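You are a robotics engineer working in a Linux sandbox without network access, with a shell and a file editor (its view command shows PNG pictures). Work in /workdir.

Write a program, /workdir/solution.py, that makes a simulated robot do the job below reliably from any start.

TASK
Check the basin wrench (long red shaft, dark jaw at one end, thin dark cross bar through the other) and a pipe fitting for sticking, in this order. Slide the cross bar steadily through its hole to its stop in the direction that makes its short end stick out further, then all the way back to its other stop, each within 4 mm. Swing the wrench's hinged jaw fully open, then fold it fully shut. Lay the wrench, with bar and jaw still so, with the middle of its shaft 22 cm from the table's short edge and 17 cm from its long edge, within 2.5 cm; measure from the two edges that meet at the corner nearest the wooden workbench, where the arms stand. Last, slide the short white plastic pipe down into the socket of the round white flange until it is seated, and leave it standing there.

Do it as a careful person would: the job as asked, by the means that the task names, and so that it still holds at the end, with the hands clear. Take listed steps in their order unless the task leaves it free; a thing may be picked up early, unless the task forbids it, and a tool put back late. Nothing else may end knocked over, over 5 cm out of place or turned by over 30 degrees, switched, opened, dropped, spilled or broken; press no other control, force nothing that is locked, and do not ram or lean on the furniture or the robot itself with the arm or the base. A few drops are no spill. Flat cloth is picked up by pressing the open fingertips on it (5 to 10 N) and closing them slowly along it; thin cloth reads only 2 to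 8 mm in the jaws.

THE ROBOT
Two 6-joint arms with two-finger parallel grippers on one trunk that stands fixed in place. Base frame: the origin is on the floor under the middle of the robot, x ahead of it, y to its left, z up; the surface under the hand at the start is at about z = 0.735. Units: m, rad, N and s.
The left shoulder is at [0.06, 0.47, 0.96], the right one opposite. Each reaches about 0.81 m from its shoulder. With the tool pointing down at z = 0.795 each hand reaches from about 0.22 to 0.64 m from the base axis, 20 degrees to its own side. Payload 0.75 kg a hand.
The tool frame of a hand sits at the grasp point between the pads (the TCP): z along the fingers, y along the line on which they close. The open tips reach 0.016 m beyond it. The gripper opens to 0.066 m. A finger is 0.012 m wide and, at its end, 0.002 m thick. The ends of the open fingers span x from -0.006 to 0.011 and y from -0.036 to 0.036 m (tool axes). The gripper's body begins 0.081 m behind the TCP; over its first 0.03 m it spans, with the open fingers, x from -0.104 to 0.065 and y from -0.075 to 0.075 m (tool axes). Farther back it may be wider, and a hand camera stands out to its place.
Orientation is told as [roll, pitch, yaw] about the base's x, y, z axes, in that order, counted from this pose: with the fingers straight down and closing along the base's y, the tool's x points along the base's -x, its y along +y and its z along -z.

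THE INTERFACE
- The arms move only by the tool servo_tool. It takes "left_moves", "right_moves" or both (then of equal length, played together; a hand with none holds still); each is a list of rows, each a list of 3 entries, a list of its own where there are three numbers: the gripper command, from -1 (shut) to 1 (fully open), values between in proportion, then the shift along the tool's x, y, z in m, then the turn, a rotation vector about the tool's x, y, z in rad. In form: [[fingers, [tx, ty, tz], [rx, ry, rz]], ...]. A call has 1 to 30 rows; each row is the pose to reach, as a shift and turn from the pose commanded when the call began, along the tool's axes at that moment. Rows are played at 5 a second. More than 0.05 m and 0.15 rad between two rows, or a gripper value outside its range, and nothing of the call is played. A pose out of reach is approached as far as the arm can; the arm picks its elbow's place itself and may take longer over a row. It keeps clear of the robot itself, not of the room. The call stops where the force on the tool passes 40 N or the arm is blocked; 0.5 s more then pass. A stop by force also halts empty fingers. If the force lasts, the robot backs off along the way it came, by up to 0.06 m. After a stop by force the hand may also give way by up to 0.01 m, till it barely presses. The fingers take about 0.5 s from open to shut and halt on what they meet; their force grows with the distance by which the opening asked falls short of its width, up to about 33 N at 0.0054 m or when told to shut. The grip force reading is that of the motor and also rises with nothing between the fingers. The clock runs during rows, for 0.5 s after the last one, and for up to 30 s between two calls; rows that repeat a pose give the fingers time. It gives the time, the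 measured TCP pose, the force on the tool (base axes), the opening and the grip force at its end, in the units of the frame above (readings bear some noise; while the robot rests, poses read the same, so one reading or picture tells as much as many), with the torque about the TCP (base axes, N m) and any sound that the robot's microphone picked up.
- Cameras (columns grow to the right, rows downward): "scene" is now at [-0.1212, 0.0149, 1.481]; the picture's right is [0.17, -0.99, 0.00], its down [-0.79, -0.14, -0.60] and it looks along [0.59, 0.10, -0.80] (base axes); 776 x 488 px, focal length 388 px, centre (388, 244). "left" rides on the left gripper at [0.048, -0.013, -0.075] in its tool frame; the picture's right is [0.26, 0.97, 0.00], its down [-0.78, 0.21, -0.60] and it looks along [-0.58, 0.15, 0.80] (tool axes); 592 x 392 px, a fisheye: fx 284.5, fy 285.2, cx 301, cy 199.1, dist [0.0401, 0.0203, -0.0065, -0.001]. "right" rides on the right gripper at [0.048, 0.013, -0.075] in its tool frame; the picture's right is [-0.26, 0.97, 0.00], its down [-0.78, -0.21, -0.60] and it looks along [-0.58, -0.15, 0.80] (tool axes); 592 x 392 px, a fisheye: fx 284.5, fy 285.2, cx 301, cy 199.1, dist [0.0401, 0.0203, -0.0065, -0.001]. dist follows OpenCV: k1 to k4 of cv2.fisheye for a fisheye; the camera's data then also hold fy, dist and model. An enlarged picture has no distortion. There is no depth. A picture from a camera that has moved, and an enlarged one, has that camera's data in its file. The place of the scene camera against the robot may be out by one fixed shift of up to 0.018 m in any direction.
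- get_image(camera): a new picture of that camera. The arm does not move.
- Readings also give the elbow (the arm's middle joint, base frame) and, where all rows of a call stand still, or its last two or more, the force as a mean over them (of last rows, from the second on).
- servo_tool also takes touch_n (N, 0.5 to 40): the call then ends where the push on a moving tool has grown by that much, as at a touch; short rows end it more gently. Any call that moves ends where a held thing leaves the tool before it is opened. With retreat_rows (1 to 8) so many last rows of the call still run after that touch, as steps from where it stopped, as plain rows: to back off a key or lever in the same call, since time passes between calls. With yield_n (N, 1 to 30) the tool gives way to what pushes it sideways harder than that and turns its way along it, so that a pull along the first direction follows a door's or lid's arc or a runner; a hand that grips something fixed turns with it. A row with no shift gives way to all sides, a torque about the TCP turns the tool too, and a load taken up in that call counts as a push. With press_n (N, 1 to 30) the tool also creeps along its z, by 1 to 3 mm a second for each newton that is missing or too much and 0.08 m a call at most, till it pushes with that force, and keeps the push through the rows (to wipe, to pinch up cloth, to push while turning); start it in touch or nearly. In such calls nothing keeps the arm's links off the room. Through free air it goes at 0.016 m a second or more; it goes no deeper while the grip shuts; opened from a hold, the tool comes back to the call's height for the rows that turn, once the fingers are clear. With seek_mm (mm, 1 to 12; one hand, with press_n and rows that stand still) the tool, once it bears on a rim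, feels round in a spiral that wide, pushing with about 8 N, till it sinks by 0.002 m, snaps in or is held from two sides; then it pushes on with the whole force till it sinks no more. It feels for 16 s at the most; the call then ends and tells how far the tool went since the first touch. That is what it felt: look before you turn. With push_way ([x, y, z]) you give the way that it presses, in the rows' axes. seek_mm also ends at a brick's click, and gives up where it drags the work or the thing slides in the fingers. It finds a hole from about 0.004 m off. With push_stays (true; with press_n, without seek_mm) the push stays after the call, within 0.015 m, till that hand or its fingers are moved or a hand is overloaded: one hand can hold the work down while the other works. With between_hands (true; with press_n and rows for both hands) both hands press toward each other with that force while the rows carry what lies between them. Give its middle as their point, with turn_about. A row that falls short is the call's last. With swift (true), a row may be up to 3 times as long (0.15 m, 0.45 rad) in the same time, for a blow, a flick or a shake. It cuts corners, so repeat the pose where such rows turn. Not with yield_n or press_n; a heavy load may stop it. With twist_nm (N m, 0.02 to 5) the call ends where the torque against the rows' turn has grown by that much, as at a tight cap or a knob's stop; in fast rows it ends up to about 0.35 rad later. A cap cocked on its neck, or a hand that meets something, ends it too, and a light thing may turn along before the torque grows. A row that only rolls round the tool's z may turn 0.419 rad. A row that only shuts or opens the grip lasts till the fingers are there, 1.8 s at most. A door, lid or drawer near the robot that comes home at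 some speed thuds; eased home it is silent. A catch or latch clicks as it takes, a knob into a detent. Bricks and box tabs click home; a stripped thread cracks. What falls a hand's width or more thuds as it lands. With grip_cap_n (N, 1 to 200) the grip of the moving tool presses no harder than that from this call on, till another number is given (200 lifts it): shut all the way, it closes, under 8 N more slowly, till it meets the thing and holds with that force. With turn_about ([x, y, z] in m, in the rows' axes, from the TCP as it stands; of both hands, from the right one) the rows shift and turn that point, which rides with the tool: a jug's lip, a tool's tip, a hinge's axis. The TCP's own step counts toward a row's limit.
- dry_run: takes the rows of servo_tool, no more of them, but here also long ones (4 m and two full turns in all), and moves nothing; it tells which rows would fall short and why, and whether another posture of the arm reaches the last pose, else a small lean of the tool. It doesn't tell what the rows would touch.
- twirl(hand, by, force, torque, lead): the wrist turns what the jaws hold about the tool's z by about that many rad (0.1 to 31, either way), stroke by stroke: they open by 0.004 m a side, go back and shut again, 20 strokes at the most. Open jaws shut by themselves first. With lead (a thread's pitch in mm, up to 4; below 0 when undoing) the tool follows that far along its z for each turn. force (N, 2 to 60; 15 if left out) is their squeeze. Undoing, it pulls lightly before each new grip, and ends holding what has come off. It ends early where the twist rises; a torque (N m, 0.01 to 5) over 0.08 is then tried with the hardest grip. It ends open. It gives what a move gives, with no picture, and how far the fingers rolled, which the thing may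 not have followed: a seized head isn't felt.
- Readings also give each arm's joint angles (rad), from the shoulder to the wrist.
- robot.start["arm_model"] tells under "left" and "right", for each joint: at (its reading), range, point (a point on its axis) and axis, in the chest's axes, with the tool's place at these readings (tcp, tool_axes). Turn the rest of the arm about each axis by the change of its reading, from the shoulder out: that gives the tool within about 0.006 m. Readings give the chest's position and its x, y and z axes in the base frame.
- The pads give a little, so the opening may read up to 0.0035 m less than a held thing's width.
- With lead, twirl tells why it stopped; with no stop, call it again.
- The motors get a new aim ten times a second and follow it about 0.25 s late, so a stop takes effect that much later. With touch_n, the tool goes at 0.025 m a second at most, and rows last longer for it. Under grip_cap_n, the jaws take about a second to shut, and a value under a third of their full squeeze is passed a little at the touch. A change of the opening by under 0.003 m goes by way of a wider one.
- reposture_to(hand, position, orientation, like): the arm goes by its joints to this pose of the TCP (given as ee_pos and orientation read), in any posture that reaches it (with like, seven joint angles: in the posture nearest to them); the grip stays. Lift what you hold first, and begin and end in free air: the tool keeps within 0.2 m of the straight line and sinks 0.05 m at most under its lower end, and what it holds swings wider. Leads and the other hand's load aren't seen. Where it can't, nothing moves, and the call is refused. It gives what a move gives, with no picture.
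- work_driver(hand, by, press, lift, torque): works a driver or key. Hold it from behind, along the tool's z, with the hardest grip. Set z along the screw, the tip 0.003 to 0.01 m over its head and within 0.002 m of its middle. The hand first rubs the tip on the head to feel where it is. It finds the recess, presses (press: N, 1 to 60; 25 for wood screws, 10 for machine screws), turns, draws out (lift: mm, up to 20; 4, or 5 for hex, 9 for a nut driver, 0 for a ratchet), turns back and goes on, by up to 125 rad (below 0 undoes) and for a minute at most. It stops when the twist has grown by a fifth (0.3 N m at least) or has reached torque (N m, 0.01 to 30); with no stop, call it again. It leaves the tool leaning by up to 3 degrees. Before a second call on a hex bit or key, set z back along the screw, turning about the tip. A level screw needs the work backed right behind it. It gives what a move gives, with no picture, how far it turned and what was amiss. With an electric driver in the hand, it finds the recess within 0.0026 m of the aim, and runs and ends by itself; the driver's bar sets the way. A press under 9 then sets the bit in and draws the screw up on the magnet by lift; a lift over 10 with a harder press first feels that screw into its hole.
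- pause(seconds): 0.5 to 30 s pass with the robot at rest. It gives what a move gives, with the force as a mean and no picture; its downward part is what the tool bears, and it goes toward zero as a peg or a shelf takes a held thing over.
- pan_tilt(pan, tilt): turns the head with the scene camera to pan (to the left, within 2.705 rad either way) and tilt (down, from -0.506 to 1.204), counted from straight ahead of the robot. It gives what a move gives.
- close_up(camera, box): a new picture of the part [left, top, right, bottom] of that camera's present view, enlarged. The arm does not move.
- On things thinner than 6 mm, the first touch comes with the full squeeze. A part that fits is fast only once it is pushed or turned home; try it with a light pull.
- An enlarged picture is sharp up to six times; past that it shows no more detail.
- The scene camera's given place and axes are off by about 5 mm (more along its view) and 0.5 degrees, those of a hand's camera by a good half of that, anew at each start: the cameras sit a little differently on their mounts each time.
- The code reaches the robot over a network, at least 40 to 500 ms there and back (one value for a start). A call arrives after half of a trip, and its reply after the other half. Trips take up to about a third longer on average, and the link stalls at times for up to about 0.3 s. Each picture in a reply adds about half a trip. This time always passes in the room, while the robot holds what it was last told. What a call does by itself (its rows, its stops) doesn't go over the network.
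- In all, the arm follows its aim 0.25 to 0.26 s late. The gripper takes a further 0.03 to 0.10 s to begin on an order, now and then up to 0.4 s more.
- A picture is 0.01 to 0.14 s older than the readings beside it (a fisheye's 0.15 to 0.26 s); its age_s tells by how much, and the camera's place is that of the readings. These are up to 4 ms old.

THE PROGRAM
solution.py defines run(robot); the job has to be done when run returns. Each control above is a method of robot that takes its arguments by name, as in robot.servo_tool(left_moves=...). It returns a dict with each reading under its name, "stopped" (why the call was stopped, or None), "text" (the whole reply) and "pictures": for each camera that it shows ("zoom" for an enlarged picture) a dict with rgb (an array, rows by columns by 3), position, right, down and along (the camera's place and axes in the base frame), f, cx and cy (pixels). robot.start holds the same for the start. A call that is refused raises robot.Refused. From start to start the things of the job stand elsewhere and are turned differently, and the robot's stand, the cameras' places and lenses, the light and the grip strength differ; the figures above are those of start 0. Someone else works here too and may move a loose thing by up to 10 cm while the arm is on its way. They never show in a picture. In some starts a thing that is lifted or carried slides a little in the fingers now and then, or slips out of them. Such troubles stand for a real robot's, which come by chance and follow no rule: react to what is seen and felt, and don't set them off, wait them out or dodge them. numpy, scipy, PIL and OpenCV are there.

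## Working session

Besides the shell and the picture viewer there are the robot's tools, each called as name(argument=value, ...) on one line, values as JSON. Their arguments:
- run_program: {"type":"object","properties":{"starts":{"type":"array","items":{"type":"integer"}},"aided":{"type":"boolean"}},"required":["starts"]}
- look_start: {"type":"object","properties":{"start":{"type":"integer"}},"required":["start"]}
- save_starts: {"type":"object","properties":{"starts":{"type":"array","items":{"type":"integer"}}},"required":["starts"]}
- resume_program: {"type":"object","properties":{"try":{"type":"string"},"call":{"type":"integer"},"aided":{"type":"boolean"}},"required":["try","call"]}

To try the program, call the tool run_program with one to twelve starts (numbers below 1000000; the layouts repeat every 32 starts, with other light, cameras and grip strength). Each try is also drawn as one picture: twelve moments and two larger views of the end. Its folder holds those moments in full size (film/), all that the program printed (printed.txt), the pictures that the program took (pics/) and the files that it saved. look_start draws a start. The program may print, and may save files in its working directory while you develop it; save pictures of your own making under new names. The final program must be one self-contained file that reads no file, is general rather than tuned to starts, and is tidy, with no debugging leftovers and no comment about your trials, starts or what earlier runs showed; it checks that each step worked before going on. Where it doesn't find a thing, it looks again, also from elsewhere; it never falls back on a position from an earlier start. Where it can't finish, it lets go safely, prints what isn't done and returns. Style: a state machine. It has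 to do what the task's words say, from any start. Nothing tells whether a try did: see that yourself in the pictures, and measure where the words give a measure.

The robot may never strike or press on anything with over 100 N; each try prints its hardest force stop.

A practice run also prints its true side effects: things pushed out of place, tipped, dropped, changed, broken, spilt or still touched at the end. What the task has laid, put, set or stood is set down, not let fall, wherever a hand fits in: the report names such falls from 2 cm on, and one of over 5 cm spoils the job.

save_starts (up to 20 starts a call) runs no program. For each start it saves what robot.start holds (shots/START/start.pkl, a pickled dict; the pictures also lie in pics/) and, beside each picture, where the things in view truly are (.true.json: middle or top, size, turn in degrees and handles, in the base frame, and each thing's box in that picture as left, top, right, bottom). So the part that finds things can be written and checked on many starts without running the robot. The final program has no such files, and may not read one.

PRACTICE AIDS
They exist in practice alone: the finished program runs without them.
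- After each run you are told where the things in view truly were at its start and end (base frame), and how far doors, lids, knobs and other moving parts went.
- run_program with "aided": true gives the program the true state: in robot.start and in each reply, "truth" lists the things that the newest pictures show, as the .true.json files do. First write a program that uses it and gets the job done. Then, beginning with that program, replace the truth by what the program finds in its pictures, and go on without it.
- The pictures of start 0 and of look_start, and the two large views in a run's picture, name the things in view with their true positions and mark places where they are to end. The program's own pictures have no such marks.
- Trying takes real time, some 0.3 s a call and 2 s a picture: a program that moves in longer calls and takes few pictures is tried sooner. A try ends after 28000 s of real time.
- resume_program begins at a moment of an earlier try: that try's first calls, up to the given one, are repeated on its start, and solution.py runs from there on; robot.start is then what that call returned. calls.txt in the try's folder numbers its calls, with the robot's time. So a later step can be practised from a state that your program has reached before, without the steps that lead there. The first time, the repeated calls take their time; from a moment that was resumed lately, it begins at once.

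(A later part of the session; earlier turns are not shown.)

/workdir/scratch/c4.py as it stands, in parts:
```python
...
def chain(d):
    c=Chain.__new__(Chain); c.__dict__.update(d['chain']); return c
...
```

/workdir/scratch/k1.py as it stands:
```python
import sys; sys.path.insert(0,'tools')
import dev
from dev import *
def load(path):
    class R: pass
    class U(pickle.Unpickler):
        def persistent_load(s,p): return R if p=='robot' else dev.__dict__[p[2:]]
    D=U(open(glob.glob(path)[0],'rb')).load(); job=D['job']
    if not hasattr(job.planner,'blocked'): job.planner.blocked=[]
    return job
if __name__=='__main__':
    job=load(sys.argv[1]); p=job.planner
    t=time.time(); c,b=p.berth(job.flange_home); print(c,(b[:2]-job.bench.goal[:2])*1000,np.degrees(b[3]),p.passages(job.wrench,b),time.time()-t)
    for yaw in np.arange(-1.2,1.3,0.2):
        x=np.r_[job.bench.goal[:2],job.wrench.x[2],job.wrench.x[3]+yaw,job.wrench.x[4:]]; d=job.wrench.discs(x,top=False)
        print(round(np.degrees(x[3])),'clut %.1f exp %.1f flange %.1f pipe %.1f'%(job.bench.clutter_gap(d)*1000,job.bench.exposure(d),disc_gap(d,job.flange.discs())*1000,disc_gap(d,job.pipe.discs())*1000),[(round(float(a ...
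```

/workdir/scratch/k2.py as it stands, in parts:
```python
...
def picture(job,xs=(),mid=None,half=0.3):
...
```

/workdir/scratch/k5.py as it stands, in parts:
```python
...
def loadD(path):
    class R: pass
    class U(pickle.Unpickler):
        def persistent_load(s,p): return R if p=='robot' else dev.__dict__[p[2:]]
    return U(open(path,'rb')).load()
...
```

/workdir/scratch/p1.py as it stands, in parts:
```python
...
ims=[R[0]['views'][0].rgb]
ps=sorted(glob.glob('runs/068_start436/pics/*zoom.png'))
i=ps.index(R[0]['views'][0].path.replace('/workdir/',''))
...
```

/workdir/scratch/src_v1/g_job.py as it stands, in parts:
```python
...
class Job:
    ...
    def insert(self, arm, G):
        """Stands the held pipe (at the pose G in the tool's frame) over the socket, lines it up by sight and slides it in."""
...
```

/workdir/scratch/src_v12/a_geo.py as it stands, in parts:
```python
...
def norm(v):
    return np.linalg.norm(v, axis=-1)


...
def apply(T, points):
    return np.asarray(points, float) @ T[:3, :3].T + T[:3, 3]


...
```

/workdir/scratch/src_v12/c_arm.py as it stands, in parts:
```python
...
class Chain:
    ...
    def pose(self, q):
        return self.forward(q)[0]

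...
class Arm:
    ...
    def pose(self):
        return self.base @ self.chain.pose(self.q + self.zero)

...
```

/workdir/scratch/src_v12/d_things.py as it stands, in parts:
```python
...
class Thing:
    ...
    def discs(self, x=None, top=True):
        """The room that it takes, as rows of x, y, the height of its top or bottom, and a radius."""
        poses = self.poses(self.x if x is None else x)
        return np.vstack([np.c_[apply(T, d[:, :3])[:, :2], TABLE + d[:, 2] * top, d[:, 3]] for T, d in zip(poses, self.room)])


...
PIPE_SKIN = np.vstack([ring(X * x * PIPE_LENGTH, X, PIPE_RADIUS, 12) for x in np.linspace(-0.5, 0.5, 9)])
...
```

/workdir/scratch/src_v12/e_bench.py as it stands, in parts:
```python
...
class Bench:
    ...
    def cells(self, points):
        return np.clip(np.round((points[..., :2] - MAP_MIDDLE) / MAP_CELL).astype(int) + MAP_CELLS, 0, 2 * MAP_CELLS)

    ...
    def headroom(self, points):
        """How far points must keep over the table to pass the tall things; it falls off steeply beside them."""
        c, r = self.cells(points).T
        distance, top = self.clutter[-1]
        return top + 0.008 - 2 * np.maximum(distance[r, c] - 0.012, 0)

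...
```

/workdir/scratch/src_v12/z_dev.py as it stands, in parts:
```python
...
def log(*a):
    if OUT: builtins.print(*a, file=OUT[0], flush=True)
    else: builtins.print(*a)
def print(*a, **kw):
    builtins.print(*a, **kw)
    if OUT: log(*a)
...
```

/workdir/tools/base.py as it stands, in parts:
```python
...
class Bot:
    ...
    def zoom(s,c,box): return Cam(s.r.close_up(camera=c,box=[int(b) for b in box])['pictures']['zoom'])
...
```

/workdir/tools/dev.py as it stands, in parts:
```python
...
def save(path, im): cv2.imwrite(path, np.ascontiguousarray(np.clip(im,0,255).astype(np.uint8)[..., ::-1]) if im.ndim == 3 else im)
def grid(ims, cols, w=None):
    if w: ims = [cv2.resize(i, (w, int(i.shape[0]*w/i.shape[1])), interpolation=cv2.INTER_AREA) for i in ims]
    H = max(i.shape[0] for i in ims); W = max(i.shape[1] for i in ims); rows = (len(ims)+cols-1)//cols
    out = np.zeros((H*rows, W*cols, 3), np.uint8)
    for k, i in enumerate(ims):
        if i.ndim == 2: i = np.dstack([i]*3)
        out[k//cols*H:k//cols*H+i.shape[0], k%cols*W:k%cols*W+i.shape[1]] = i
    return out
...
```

View /workdir/scratch/o.png

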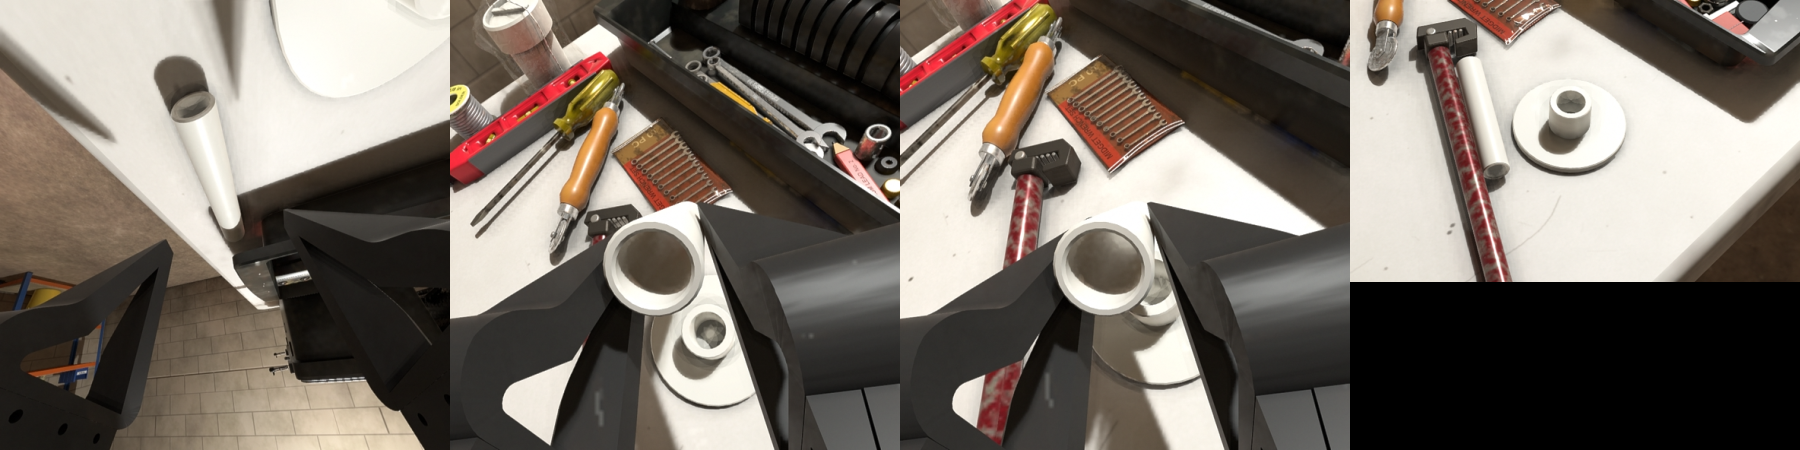

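```bash
cd /workdir && cat > scratch/p2.py <<'EOF'
import sys; sys.path.insert(0,'tools'); sys.path.insert(0,'scratch')
from k5 import *
D=loadD('runs/068_start436/ck_156_find_socket.pkl'); job=D['job']; S=D['seen']
for n,t in S.items(): print(n,t.get('centre'),t.get('size'),t.get('yaw'),t.get('tilt'),t.get('foot_top_z'))
arm=job.in_hand[0].arm
print(job.held_pipe.round(3))
M=[r for r in pickle.load(open('runs/068_start436/log.pkl','rb')) if r['kind']=='move']
for i,r in enumerate(M):
    T=arm.chain.pose(r['q'])
    if norm(T[:3,3]-[0.4851,-0.04,0.8595])<0.004: break
print(i)
for r in M[i-1:i+1]:
  for q in r['path']:
    T=arm.base@arm.chain.pose(q+arm.zero)
    P=T@job.held_pipe
    a,b=apply(P,X*0.055),apply(P,-X*0.055)
    print((T[:3,3]*1000).round(),(a*1000).round(),(b*1000).round(), np.degrees(q).round(), (job.bench.headroom(apply(P,PIPE_SKIN))*1000).max().round())
EOF
python3 scratch/p2.py
```

```text
wrench cross bar [0.282, 0.038, 0.744] None None None None
wrench jaw [0.558, 0.05, 0.746] None None None None
basin wrench [0.415, 0.03, 0.745] [0.28, 0.02, 0.022] 13.0 0 [0.733, 0.757]
white pipe stub [0.505, -0.036, 0.846] [0.11, 0.021, 0.021] -160.0 123 [0.794, 0.899]
socket flange [0.476, -0.046, 0.751] [0.09, 0.09, 0.032] -156.0 0 [0.735, 0.767]
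bagged supply tube [0.379, 0.251, 0.745] [0.358, 0.058, 0.02] 43.0 0 [0.735, 0.755]
rubber eraser block [0.555, -0.18, 0.747] [0.031, 0.03, 0.018] 36.0 0 [0.738, 0.756]
square key [0.583, -0.178, 0.742] [0.047, 0.011, 0.009] -55.0 0 [0.738, 0.747]
rubber stopper [0.577, -0.205, 0.746] [0.029, 0.029, 0.016] 46.0 0 [0.738, 0.754]
dark nut [0.59, -0.168, 0.741] [0.014, 0.012, 0.006] 46.0 0 [0.738, 0.744]
brass slug [0.603, -0.159, 0.741] [0.013, 0.013, 0.007] 46.0 0 [0.738, 0.745]
carpenter pencil [0.607, -0.141, 0.741] [0.065, 0.012, 0.006] 28.0 0 [0.738, 0.744]
steel coupler [0.607, -0.179, 0.744] [0.022, 0.022, 0.013] 46.0 0 [0.738, 0.751]
large roller wheel [0.537, 0.104, 0.747] None None None None
rubber washer [0.625, -0.158, 0.74] [0.016, 0.015, 0.005] 46.0 0 [0.738, 0.743]
large socket [0.639, -0.145, 0.748] [0.017, 0.017, 0.02] 46.0 0 [0.738, 0.758]
midget wrench pouch [0.622, 0.021, 0.738] [0.122, 0.064, 0.006] 44.0 0 [0.735, 0.741]
spline roller [0.625, 0.099, 0.747] [0.191, 0.023, 0.023] -3.0 40 [0.731, 0.763]
large screwdriver [0.639, 0.158, 0.748] [0.224, 0.023, 0.027] 153.0 6 [0.734, 0.763]
amber screwdriver [0.64, -0.076, 0.751] [0.186, 0.017, 0.02] -134.0 30 [0.738, 0.764]
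torpedo level [0.683, 0.198, 0.747] [0.221, 0.033, 0.024] 136.0 0 [0.735, 0.759]
brad box [0.604, 0.317, 0.746] [0.054, 0.036, 0.022] 108.0 0 [0.735, 0.757]
solder spool [0.681, 0.29, 0.756] [0.052, 0.052, 0.042] 5.0 0 [0.735, 0.777]
small roller wheel [0.713, 0.095, 0.747] None None None None
small socket [0.709, 0.002, 0.75] [0.016, 0.016, 0.016] 45.0 0 [0.742, 0.758]
bagged drain plug [0.765, 0.209, 0.775] [0.072, 0.072, 0.081] -45.0 0 [0.735, 0.816]
[[-0.853  0.    -0.523 -0.011]
 [ 0.     1.     0.     0.   ]
 [ 0.523  0.    -0.853  0.018]
 [ 0.     0.     0.     1.   ]]
71
[ 460. -155.  762.] [ 508. -211.  752.] [ 436. -128.  752.] [ 51.  51.  74. -35.  64. 115.] 70.0
[ 460. -155.  768.] [ 508. -211.  759.] [ 436. -128.  759.] [ 51.  50.  75. -34.  65. 115.] 70.0
[ 460. -155.  775.] [ 508. -211.  765.] [ 436. -128.  765.] [ 51.  49.  75. -34.  65. 114.] 70.0
[ 460. -155.  781.] [ 508. -211.  771.] [ 436. -128.  772.] [ 51.  49.  75. -34.  66. 114.] 70.0
[ 460. -155.  788.] [ 508. -211.  778.] [ 436. -128.  778.] [ 51.  48.  75. -34.  67. 114.] 70.0
[ 460. -155.  794.] [ 508. -211.  784.] [ 436. -128.  784.] [ 51.  47.  75. -34.  67. 113.] 70.0
[ 460. -155.  800.] [ 508. -211.  790.] [ 436. -128.  791.] [ 51.  47.  75. -34.  68. 113.] 70.0
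[ 460. -155.  807.] [ 508. -211.  797.] [ 436. -128.  797.] [ 51.  46.  75. -34.  68. 112.] 70.0
[ 460. -155.  813.] [ 508. -211.  803.] [ 436. -128.  803.] [ 51.  45.  75. -33.  69. 112.] 70.0
[ 460. -155.  819.] [ 508. -211.  809.] [ 436. -128.  810.] [ 51.  45.  74. -33.  70. 111.] 70.0
[ 460. -155.  826.] [ 508. -211.  816.] [ 436. -128.  816.] [ 51.  44.  74. -33.  70. 111.] 70.0
[ 460. -155.  825.] [ 512. -209.  816.] [ 436. -130.  816.] [ 51.  43.  75. -34.  69. 109.] 78.0
[ 464. -154.  831.] [ 518. -205.  822.] [ 438. -130.  821.] [ 51.  43.  76. -35.  68. 107.] 78.0
[ 466. -154.  832.] [ 523. -202.  824.] [ 439. -131.  821.] [ 51.  43.  76. -36.  68. 104.] 78.0
[ 469. -154.  833.] [ 529. -199.  826.] [ 440. -133.  822.] [ 51.  43.  76. -37.  67. 101.] 78.0
[ 472. -154.  831.] [ 534. -195.  825.] [ 442. -135.  820.] [ 51.  43.  77. -38.  66.  98.] 78.0
[ 475. -153.  832.] [ 540. -190.  827.] [ 443. -137.  821.] [ 51.  43.  77. -40.  65.  94.] 78.0
[ 477. -153.  831.] [ 545. -185.  827.] [ 445. -140.  819.] [ 52.  43.  77. -41.  64.  90.] 78.0
[ 481. -152.  832.] [ 550. -179.  829.] [ 447. -142.  820.] [ 52.  43.  78. -42.  64.  86.] 78.0
[ 484. -151.  834.] [ 556. -172.  831.] [ 450. -144.  821.] [ 52.  43.  78. -44.  63.  82.] 78.0
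[ 487. -149.  835.] [ 560. -164.  832.] [ 452. -146.  823.] [ 52.  42.  79. -46.  62.  78.] 78.0
[ 491. -148.  837.] [ 565. -156.  834.] [ 456. -148.  825.] [ 52.  42.  79. -47.  60.  73.] 78.0
[ 494. -146.  839.] [ 569. -148.  836.] [ 459. -150.  827.] [ 52.  42.  80. -49.  59.  69.] 78.0
[ 497. -144.  840.] [ 572. -139.  837.] [ 463. -152.  829.] [ 52.  42.  80. -51.  58.  64.] 78.0
[ 500. -141.  842.] [ 574. -130.  838.] [ 467. -154.  832.] [ 52.  42.  81. -53.  57.  59.] 78.0
[ 503. -139.  844.] [ 575. -120.  838.] [ 471. -155.  835.] [ 52.  42.  81. -55.  56.  54.] 78.0
[ 506. -136.  846.] [ 576. -111.  838.] [ 475. -156.  838.] [ 52.  41.  82. -57.  55.  48.] 78.0
[ 508. -133.  848.] [ 575. -102.  838.] [ 480. -156.  842.] [ 52.  41.  82. -59.  53.  43.] 78.0
[ 510. -130.  850.] [574. -93. 837.] [ 484. -156.  845.] [ 52.  41.  83. -61.  52.  38.] 78.0
[ 512. -126.  851.] [572. -84. 836.] [ 489. -155.  849.] [ 53.  41.  84. -63.  51.  32.] 78.0
[ 514. -122.  853.] [569. -76. 834.] [ 494. -153.  853.] [ 53.  41.  84. -65.  50.  27.] 78.0
[ 515. -118.  855.] [566. -68. 832.] [ 498. -151.  858.] [ 53.  41.  85. -67.  48.  21.] 78.0
[ 516. -114.  856.] [562. -62. 829.] [ 502. -148.  862.] [ 53.  40.  85. -69.  47.  16.] 78.0
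[ 517. -110.  858.] [557. -56. 826.] [ 506. -145.  866.] [ 53.  40.  86. -71.  46.  10.] 78.0
[ 517. -106.  859.] [553. -51. 823.] [ 510. -140.  870.] [ 53.  40.  86. -73.  44.   5.] 78.0
[ 517. -102.  860.] [548. -47. 819.] [ 513. -136.  874.] [ 53.  40.  87. -75.  43.  -0.] 78.0
[517. -97. 861.] [543. -44. 816.] [ 516. -130.  878.] [ 53.  40.  88. -77.  42.  -6.] 78.0
[516. -93. 862.] [538. -41. 813.] [ 518. -124.  882.] [ 53.  39.  88. -79.  41. -11.] 78.0
[516. -88. 868.] [535. -38. 816.] [ 520. -118.  890.] [ 53.  39.  89. -81.  40. -16.] 78.0
[515. -84. 872.] [531. -37. 816.] [ 521. -111.  896.] [ 54.  38.  89. -82.  38. -21.] 78.0
[514. -80. 875.] [527. -36. 816.] [ 521. -104.  901.] [ 54.  38.  90. -84.  37. -25.] 71.0
[513. -75. 878.] [524. -35. 816.] [521. -98. 906.] [ 54.  37.  90. -86.  36. -30.] 63.0
[511. -72. 878.] [521. -36. 813.] [521. -91. 908.] [ 54.  37.  91. -88.  35. -34.] 52.0
[510. -68. 881.] [518. -36. 814.] [520. -85. 913.] [ 54.  37.  91. -89.  34. -38.] 42.0
[507. -65. 878.] [515. -37. 809.] [518. -79. 911.] [ 54.  37.  92. -91.  33. -42.] 35.0
[506. -62. 878.] [513. -38. 807.] [516. -73. 911.] [ 54.  37.  92. -92.  32. -46.] 24.0
[503. -60. 874.] [511. -40. 803.] [514. -68. 909.] [ 54.  37.  92. -93.  32. -49.] 12.0
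[501. -58. 871.] [509. -42. 798.] [512. -63. 906.] [ 54.  37.  93. -94.  31. -53.] 4.0
[499. -56. 868.] [507. -43. 794.] [510. -59. 903.] [ 54.  37.  93. -96.  30. -56.] -8.0
[497. -54. 864.] [505. -45. 790.] [507. -55. 900.] [ 54.  38.  93. -97.  29. -58.] -16.0
[495. -53. 861.] [504. -47. 787.] [505. -51. 897.] [ 54.  38.  93. -98.  29. -61.] -24.0
[494. -51. 860.] [503. -48. 786.] [503. -48. 896.] [ 54.  38.  94. -98.  28. -63.] -32.0
```

View /workdir/runs/068_start436/film/08_381s.png

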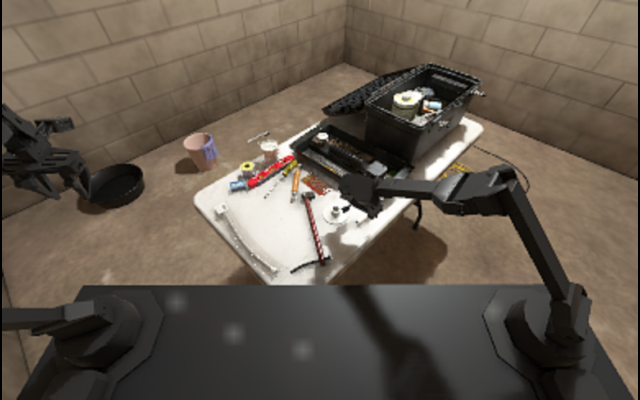

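```bash
cd /workdir && cat > scratch/p3.py <<'EOF'
import sys; sys.path.insert(0,'tools'); sys.path.insert(0,'scratch')
from k5 import *
for ck in ('ck_050_survey','ck_145_seat_pipe','ck_175_survey','ck_303_seat_pipe'):
    D=loadD('runs/068_start436/%s.pkl'%ck); S=D['seen']
    print(ck)
    for n,t in S.items():
        if 'tray' in n or 'emery' in n or (t.get('foot_top_z') and t['foot_top_z'][1]>0.775): print('  ',n,t.get('centre'),t.get('size'),t.get('yaw'),t.get('tilt'),t.get('foot_top_z'))
print()
for t in D['start']['truth']:
    if 'tray' in t['name'] or 'emery' in t['name'] or (t.get('foot_top_z') and t['foot_top_z'][1]>0.775): print(t)
EOF
python3 scratch/p3.py
```

```text
ck_050_survey
   solder spool [0.681, 0.29, 0.756] [0.052, 0.052, 0.042] 5.0 0 [0.735, 0.777]
ck_145_seat_pipe
   solder spool [0.681, 0.29, 0.756] [0.052, 0.052, 0.042] 5.0 0 [0.735, 0.777]
   bagged drain plug [0.765, 0.209, 0.775] [0.072, 0.072, 0.081] -45.0 0 [0.735, 0.816]
ck_175_survey
   solder spool [0.681, 0.29, 0.756] [0.052, 0.052, 0.042] 5.0 0 [0.735, 0.777]
   bagged drain plug [0.765, 0.209, 0.775] [0.072, 0.072, 0.081] -45.0 0 [0.735, 0.816]
ck_303_seat_pipe
   solder spool [0.681, 0.29, 0.756] [0.052, 0.052, 0.042] 5.0 0 [0.735, 0.777]
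   bagged drain plug [0.765, 0.209, 0.775] [0.072, 0.072, 0.081] -45.0 0 [0.735, 0.816]
```

```bash
cd /workdir && ls shots | head -40 | tr '\n' ' '; python3 - <<'EOF'
import json,glob
for s in ('20','0'):
  seen={}
  for f in glob.glob(f'/workdir/shots/{s}/pics/*.true.json'):
    d=json.load(open(f))
    L=d if isinstance(d,list) else d.get('things',d)
    for t in L: seen[t['name']]=t
  print(s,len(seen))
  for n,t in seen.items():
    if 'tray' in n or 'emery' in n or 'tote' in n or 'box' in n or (t.get('foot_top_z') and t['foot_top_z'][1]>0.772): print('  ',n,t.get('centre'),t.get('size'),t.get('yaw'),t.get('tilt'),t.get('foot_top_z'))
EOF
grep -rn "tray" runs/068_start436/*.txt | head
```

```text
0 1 10 11 12 13 14 15 16 17 18 19 2 20 21 22 23 24 25 26 27 28 29 3 30 31 4 5 6 7 8 9 20 16
   brad box [0.604, 0.318, 0.746] [0.054, 0.036, 0.022] 108.0 0 [0.735, 0.757]
0 16
   brad box [0.604, 0.317, 0.746] [0.054, 0.036, 0.022] 108.0 0 [0.735, 0.757]
```

```bash
cd /workdir && python3 - <<'EOF'
import json,glob
seen={}
for f in glob.glob('/workdir/shots/*/pics/*.true.json'):
    d=json.load(open(f))
    L=d if isinstance(d,list) else d.get('things',d)
    for t in L: seen.setdefault(t['name'],(f.split('/')[3],t))
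for n,(s,t) in seen.items():
    print('  ',s,n,t.get('centre'),t.get('size'),t.get('yaw'),t.get('tilt'),t.get('foot_top_z'))
EOF
ls runs/068_start436/pics | tail -5; ls runs/068_start436/pics | grep true | head -3
```

```text
   3 wrench cross bar [0.299, 0.085, 0.745] None None None None
   3 wrench jaw [0.518, 0.252, 0.746] None None None None
   3 basin wrench [0.41, 0.157, 0.745] [0.28, 0.02, 0.022] 46.0 2 [0.733, 0.758]
   3 white pipe stub [0.429, -0.155, 0.746] [0.11, 0.021, 0.021] 11.0 0 [0.735, 0.756]
   3 socket flange [0.436, 0.045, 0.751] [0.09, 0.09, 0.032] 44.0 0 [0.735, 0.767]
   3 bagged supply tube [0.379, 0.251, 0.745] [0.358, 0.058, 0.02] 43.0 0 [0.735, 0.755]
   3 large roller wheel [0.536, 0.103, 0.747] None None None None
   3 rubber eraser block [0.552, -0.177, 0.747] [0.031, 0.03, 0.018] 35.0 0 [0.738, 0.756]
   3 brad box [0.604, 0.318, 0.746] [0.054, 0.036, 0.022] 108.0 0 [0.735, 0.757]
   3 midget wrench pouch [0.622, 0.021, 0.738] [0.122, 0.064, 0.006] 44.0 0 [0.735, 0.741]
   3 rubber stopper [0.574, -0.202, 0.746] [0.029, 0.029, 0.016] 45.0 0 [0.738, 0.754]
   3 spline roller [0.625, 0.099, 0.747] [0.191, 0.023, 0.023] -3.0 40 [0.731, 0.763]
   3 steel coupler [0.604, -0.176, 0.744] [0.022, 0.022, 0.013] 45.0 0 [0.738, 0.751]
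   3 solder spool [0.681, 0.29, 0.756] [0.052, 0.052, 0.042] 5.0 0 [0.735, 0.777]
   3 large socket [0.637, -0.143, 0.748] [0.017, 0.017, 0.02] 45.0 0 [0.738, 0.758]
   3 torpedo level [0.683, 0.199, 0.747] [0.221, 0.033, 0.024] 136.0 0 [0.735, 0.759]
   23 large screwdriver [0.639, 0.158, 0.748] [0.224, 0.023, 0.027] 153.0 6 [0.734, 0.763]
   23 bagged drain plug [0.765, 0.209, 0.775] [0.072, 0.072, 0.081] -45.0 0 [0.735, 0.816]
   8 square key [0.58, -0.175, 0.742] [0.047, 0.011, 0.009] -56.0 0 [0.738, 0.747]
   5 folding table None [1.16, 0.56] -90.0 None None
   5 amber screwdriver [0.399, -0.453, 0.751] [0.186, 0.017, 0.02] -179.0 30 [0.738, 0.764]
   5 carpenter pencil [0.329, -0.475, 0.741] [0.065, 0.012, 0.006] -18.0 0 [0.738, 0.744]
   5 brass slug [0.314, -0.485, 0.741] [0.013, 0.013, 0.007] 0.0 0 [0.738, 0.745]
   5 dark nut [0.298, -0.483, 0.741] [0.014, 0.012, 0.006] 0.0 0 [0.738, 0.744]
   17 rubber washer [0.623, -0.156, 0.74] [0.016, 0.015, 0.005] 45.0 0 [0.738, 0.743]
   28 left tool box latch [0.307, -0.235, 0.924] None None None None
   28 green cap [0.374, -0.069, 0.744] [0.032, 0.032, 0.012] 0.0 0 [0.738, 0.75]
   28 wooden dowel [0.392, -0.041, 0.741] [0.078, 0.006, 0.006] -2.0 0 [0.738, 0.744]
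   28 pocket screwdriver [0.433, -0.057, 0.744] [0.08, 0.011, 0.013] -4.0 30 [0.735, 0.752]
340_zoom.png
341_zoom.json
341_zoom.png
342_zoom.json
342_zoom.png
```

View /workdir/runs/068_start436/film.png

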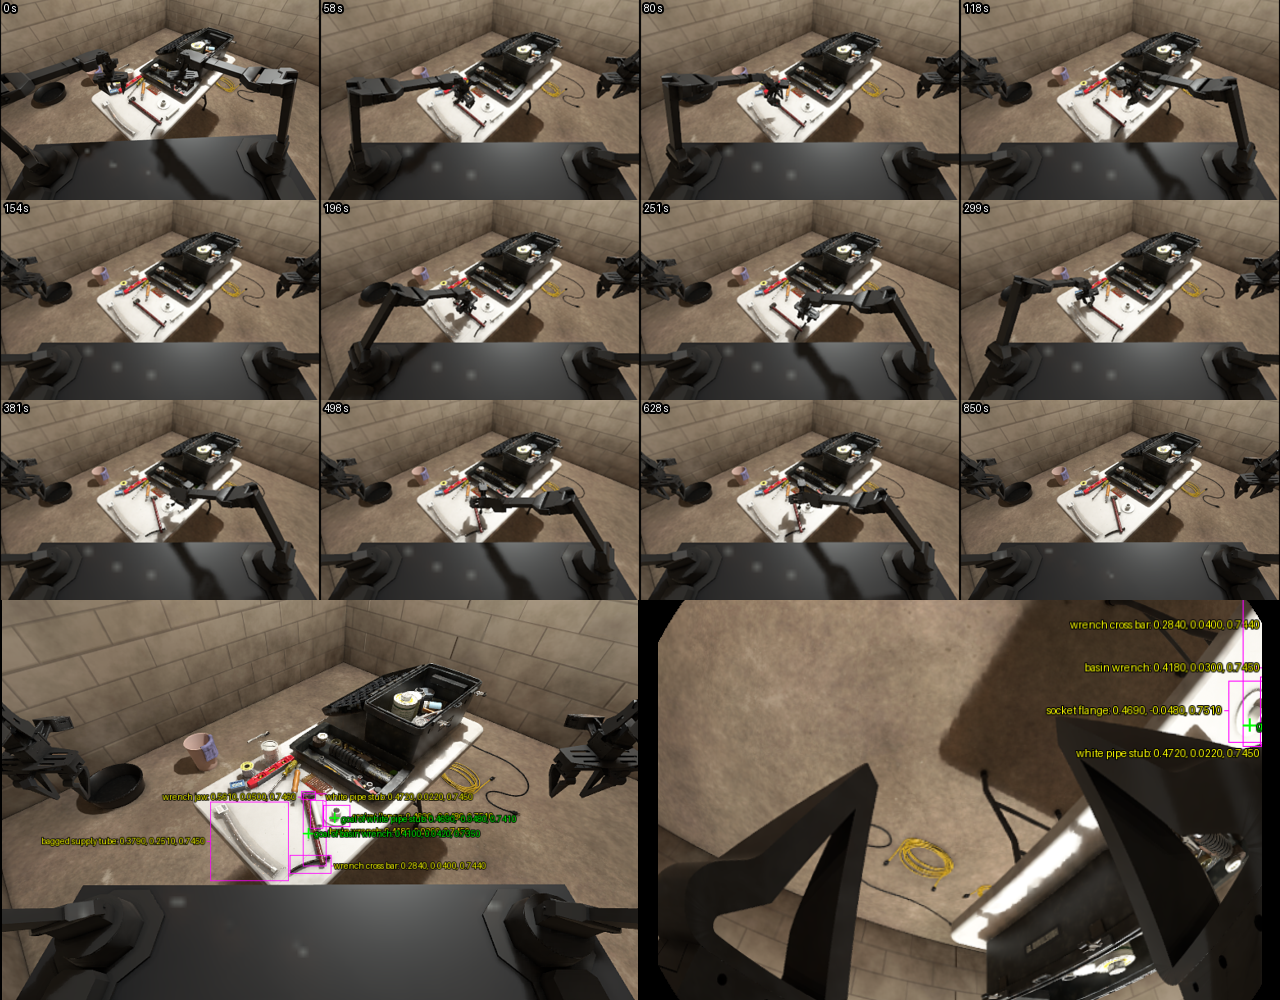

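```bash
cd /workdir && cat > scratch/p3.py <<'EOF'
import sys; sys.path.insert(0,'tools'); sys.path.insert(0,'scratch')
from k5 import *
for ck in sorted(glob.glob('runs/068_start436/ck_*.pkl'))[:16]:
    D=loadD(ck); S=D['seen']
    print(ck[18:], [S.get(n,{}).get('centre') for n in ('rubber eraser block','steel coupler','large socket','white pipe stub')], S['white pipe stub']['yaw'])
D=loadD('runs/068_start436/ck_145_seat_pipe.pkl'); job=D['job']; b=job.bench
print(job.pipe.x)
d=job.pipe.discs(top=False); c,r=b.cells(d).T
print(((b.clutter[0][0][r,c]-d[:,3])*1000).round(), ((b.clutter[1][0][r,c]-d[:,3])*1000).round())
ps=sorted(glob.glob('runs/068_start436/pics/*zoom.png'))
i=ps.index('runs/068_start436/pics/188_zoom.png')
ims=[cv2.imread(p)[...,::-1] for p in ps[i-3:i-1]]
save('scratch/o.png',grid(ims,2,800))
EOF
python3 scratch/p3.py; cat scratch/m9.py
```

```text
ck_050_survey.pkl [[0.552, -0.177, 0.747], [0.604, -0.177, 0.744], [0.636, -0.143, 0.748], [0.396, -0.102, 0.746]] 132.0
ck_056_slide_bar_out.pkl [[0.552, -0.177, 0.747], [0.604, -0.177, 0.744], [0.636, -0.143, 0.748], [0.396, -0.102, 0.746]] 132.0
ck_087_slide_bar_back.pkl [[0.552, -0.177, 0.747], [0.604, -0.177, 0.744], [0.636, -0.143, 0.748], [0.396, -0.102, 0.746]] 132.0
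ck_101_swing_jaw.pkl [[0.552, -0.177, 0.747], [0.604, -0.177, 0.744], [0.636, -0.143, 0.748], [0.467, -0.159, 0.746]] 131.0
ck_118_lay_wrench.pkl [[0.552, -0.177, 0.747], [0.604, -0.177, 0.744], [0.636, -0.143, 0.748], [0.467, -0.159, 0.746]] 131.0
ck_136_check_wrench.pkl [[0.552, -0.177, 0.747], [0.604, -0.177, 0.744], [0.636, -0.143, 0.748], [0.467, -0.159, 0.746]] 131.0
ck_138_survey.pkl [[0.552, -0.177, 0.747], [0.604, -0.177, 0.744], [0.636, -0.143, 0.748], [0.467, -0.159, 0.746]] 131.0
ck_145_seat_pipe.pkl [[0.552, -0.177, 0.747], [0.604, -0.177, 0.744], [0.636, -0.143, 0.748], [0.467, -0.159, 0.746]] 131.0
ck_156_find_socket.pkl [[0.555, -0.18, 0.747], [0.607, -0.179, 0.744], [0.639, -0.145, 0.748], [0.505, -0.036, 0.846]] -160.0
ck_158_enter_socket.pkl [[0.555, -0.18, 0.747], [0.607, -0.179, 0.744], [0.639, -0.145, 0.748], [0.504, -0.038, 0.84]] -161.0
ck_163_push_home.pkl [[0.555, -0.18, 0.747], [0.607, -0.179, 0.744], [0.639, -0.145, 0.748], [0.492, -0.038, 0.808]] -160.0
ck_172_check_all.pkl [[0.555, -0.18, 0.747], [0.607, -0.179, 0.744], [0.639, -0.145, 0.748], [0.472, 0.022, 0.745]] -168.0
ck_175_survey.pkl [[0.555, -0.18, 0.747], [0.607, -0.179, 0.744], [0.639, -0.145, 0.748], [0.472, 0.022, 0.745]] -168.0
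ck_183_seat_pipe.pkl [[0.555, -0.18, 0.747], [0.607, -0.179, 0.744], [0.639, -0.145, 0.748], [0.472, 0.022, 0.745]] -168.0
ck_195_survey.pkl [[0.555, -0.18, 0.747], [0.607, -0.179, 0.744], [0.639, -0.145, 0.748], [0.472, 0.022, 0.745]] -168.0
ck_203_seat_pipe.pkl [[0.555, -0.18, 0.747], [0.607, -0.179, 0.744], [0.639, -0.145, 0.748], [0.472, 0.022, 0.745]] -168.0
[ 0.47369606 -0.16883468  0.74565    -0.85146759]
[55. 48. 38. 29. 23. 21. 22. 25. 20.] [60. 52. 42. 34. 26. 20. 17. 16. 16.]
import sys; sys.path.insert(0,'tools'); sys.path.insert(0,'scratch')
from k5 import *
D=loadD(sys.argv[1]); job=D['job']; p=job.planner; b=job.bench; pipe=job.pipe
p.tried=[]
print(pipe.x, job.flange.x)
for k,grip in enumerate(SEATING_GRIPS+CARRYING_GRIPS[Pipe]):
  for slant,T in pinches(pipe.pose,grip):
    for arm in p.arms:
        r=arm.cost([raised(T,HOVER),T])
        if r>3: continue
        d=hand_discs(T,grip.opening)
        hold=inv(pipe.pose)@T
        s=p.seat(arm,hold) if k<2 else (0,None)
        print(k,arm.side,'slant %.2f reach %.2f room %.2f gap fingers %.0f body %.0f'%(slant,r,b.crowding(d,pipe,leeway=0.003),b.clutter_gap(d[:8])*1000,b.clutter_gap(d[8:])*1000),'seat %.2f'%s[0], '' if s[1] is None else 'seatgap %.0f'%(b.clutter_gap(hand_discs(s[1],0.03))*1000))
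t=time.time(); c,pl=job.pipe_place(np.zeros((0,4))); print(c,pl,time.time()-t)
if pl is not None:
    print(p.passages(pipe,pl), p.carrying(pipe,pl).cost, p.seating_cost()(pl).cost, p.effort(pipe,pl))
save('scratch/o.png',picture(job,[(pipe,pipe.x)]+([(pipe,pl)] if pl is not None else []),mid=np.array([0.35,-0.33]),half=0.25))
```

View /workdir/scratch/o.png

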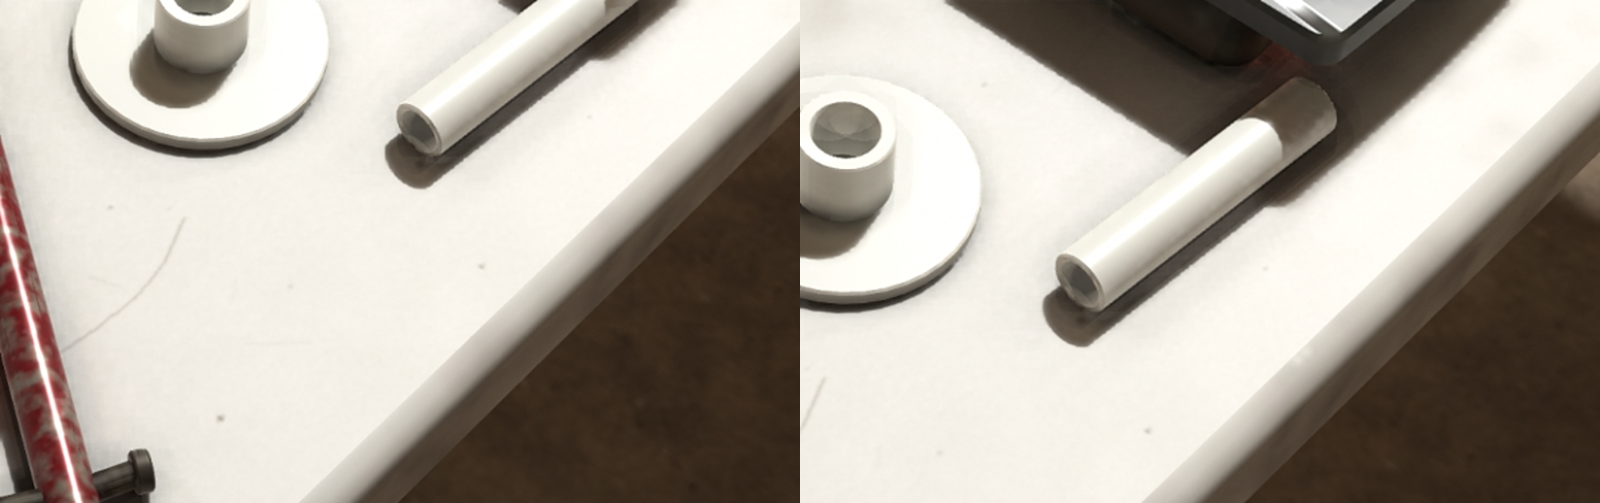

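```bash
cd /workdir && cat > scratch/p4.py <<'EOF'
import sys; sys.path.insert(0,'tools'); sys.path.insert(0,'scratch')
from k5 import *
A=loadD('runs/068_start436/ck_056_slide_bar_out.pkl')['job']; job=loadD('runs/068_start436/ck_145_seat_pipe.pkl')['job']
d=job.pipe.discs(top=False); c,r=job.bench.cells(d).T
for j in (A,job): print(((j.bench.clutter[1][0][r,c]-d[:,3])*1000).round())
ims=[picture(j,[(job.pipe,job.pipe.x)],mid=np.array([0.5,-0.12]),half=0.2) for j in (A,job)]
save('scratch/o.png',grid(ims,2,700))
EOF
python3 scratch/p4.py; cp scratch/o.png scratch/o2.png; python3 scratch/m9.py runs/068_start436/ck_183_seat_pipe.pkl | sort -k8 -n | awk 'NR<=14 || /\[/'; cat scratch/k2.py | head -40
```

```text
[ 51.  42.  29.  18.   7.  -5. -16. -26. -29.]
[60. 52. 42. 34. 26. 20. 17. 16. 16.]
6.902734960534027 [0.37862712 0.07334845 0.74565    0.60824955] 46.77674961090088
[(0.6, 0.046), (np.float64(7.111111111111118), 0.018), (np.float64(20.815734405217253), 0)] 5.476800852543082 0.5126960321971328 0.3132380757938121
[0.47862712 0.01334845 0.74565    0.20824955] [ 0.47537902 -0.05636997  0.735       0.        ]
3 right slant 0.93 reach 0.52 room 4.38 gap fingers 71 body 34 seat 0.00 
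4 right slant 0.93 reach 0.11 room 4.38 gap fingers 96 body 35 seat 0.00 
3 right slant 0.93 reach 0.37 room 4.78 gap fingers 73 body 40 seat 0.00 
4 right slant 0.93 reach 0.07 room 4.78 gap fingers 97 body 58 seat 0.00 
5 right slant 0.93 reach 1.38 room 4.78 gap fingers 42 body 22 seat 0.00 
0 left slant 0.79 reach 1.63 room 5.25 gap fingers 82 body 64 seat 0.63 seatgap 40
0 right slant 0.79 reach 0.03 room 5.25 gap fingers 82 body 64 seat 0.12 seatgap 76
1 right slant 0.79 reach 0.23 room 5.25 gap fingers 51 body 60 seat 0.55 seatgap 72
0 right slant 0.71 reach 0.07 room 5.82 gap fingers 82 body 60 seat 0.16 seatgap 70
1 right slant 0.71 reach 0.53 room 5.82 gap fingers 51 body 50 seat 3.83 seatgap 62
2 right slant 0.68 reach 0.32 room 6.03 gap fingers 69 body 57 seat 0.00 
import sys; sys.path.insert(0,'tools'); sys.path.insert(0,'scratch')
import dev
from dev import *
from k1 import load
def picture(job,xs=(),mid=None,half=0.3):
    b=job.bench; mid=b.goal[:2] if mid is None else mid
    rgb,_=b.whole.from_above(MAP_MIDDLE,MAP_CELLS,MAP_CELL,TABLE); im=rgb.copy()
    k=3; im=cv2.resize(im,None,fx=k,fy=k,interpolation=cv2.INTER_CUBIC)
    for (dist,top),col in zip(b.clutter,((255,255,0),(255,0,255))):
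        m=cv2.resize((dist<0).astype(np.uint8),None,fx=k,fy=k,interpolation=cv2.INTER_NEAREST)
        cv2.drawContours(im,cv2.findContours(m,cv2.RETR_LIST,cv2.CHAIN_APPROX_NONE)[0],-1,col,1)
    def px(p): return (((p[:2]-MAP_MIDDLE)/MAP_CELL+MAP_CELLS+0.5)*k).round().astype(int).tolist()
    for (th,x),col in zip(xs,itertools.cycle([(0,255,0),(0,128,255),(255,0,0)])):
        for d in th.discs(x): cv2.circle(im,px(d),int(d[3]/MAP_CELL*k),col,1)
    c=px(mid); h=int(half/MAP_CELL*k)
    return im[max(0,c[1]-h):c[1]+h,max(0,c[0]-h):c[0]+h][::-1]
if __name__=='__main__':
    job=load(sys.argv[1]); c,b=job.planner.berth(job.flange_home)
    o=b.copy(); o[3]=np.radians(70); o[:2]=job.bench.goal[:2]
    save('scratch/o.png',picture(job,[(job.wrench,b),(job.wrench,o)]))
```

View /workdir/scratch/o2.png

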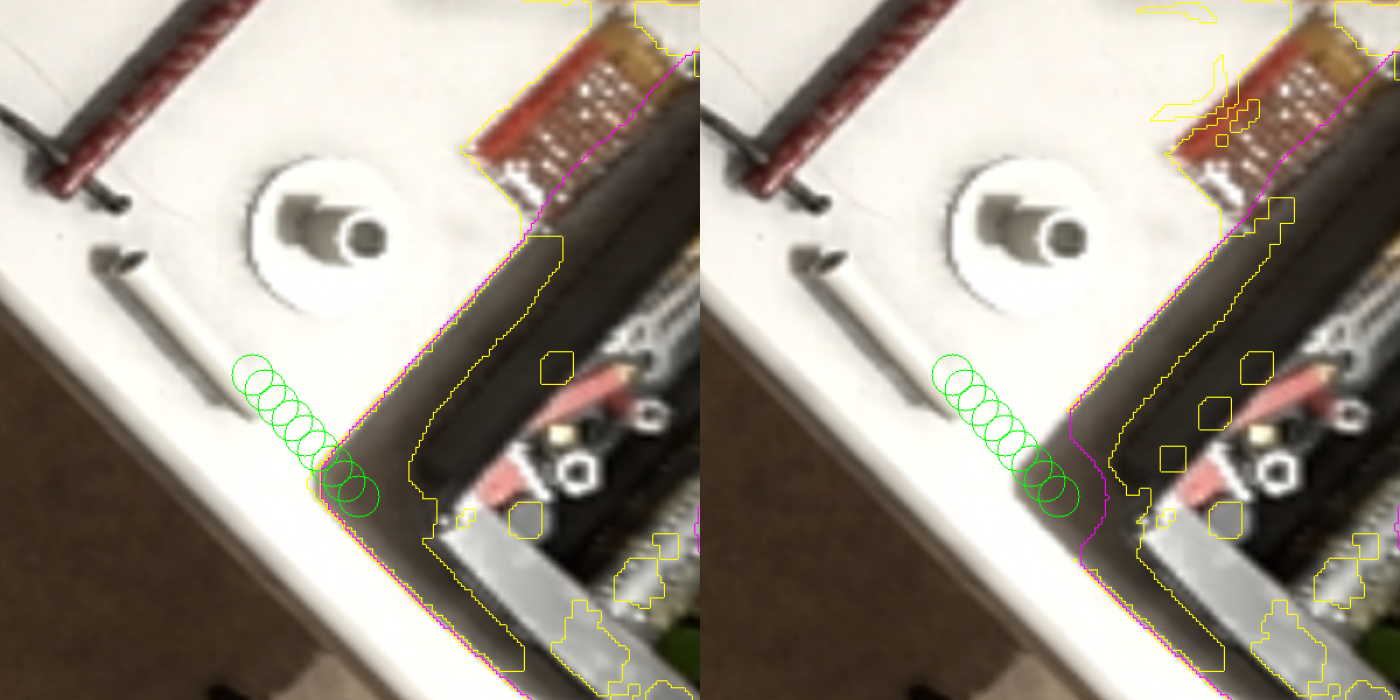

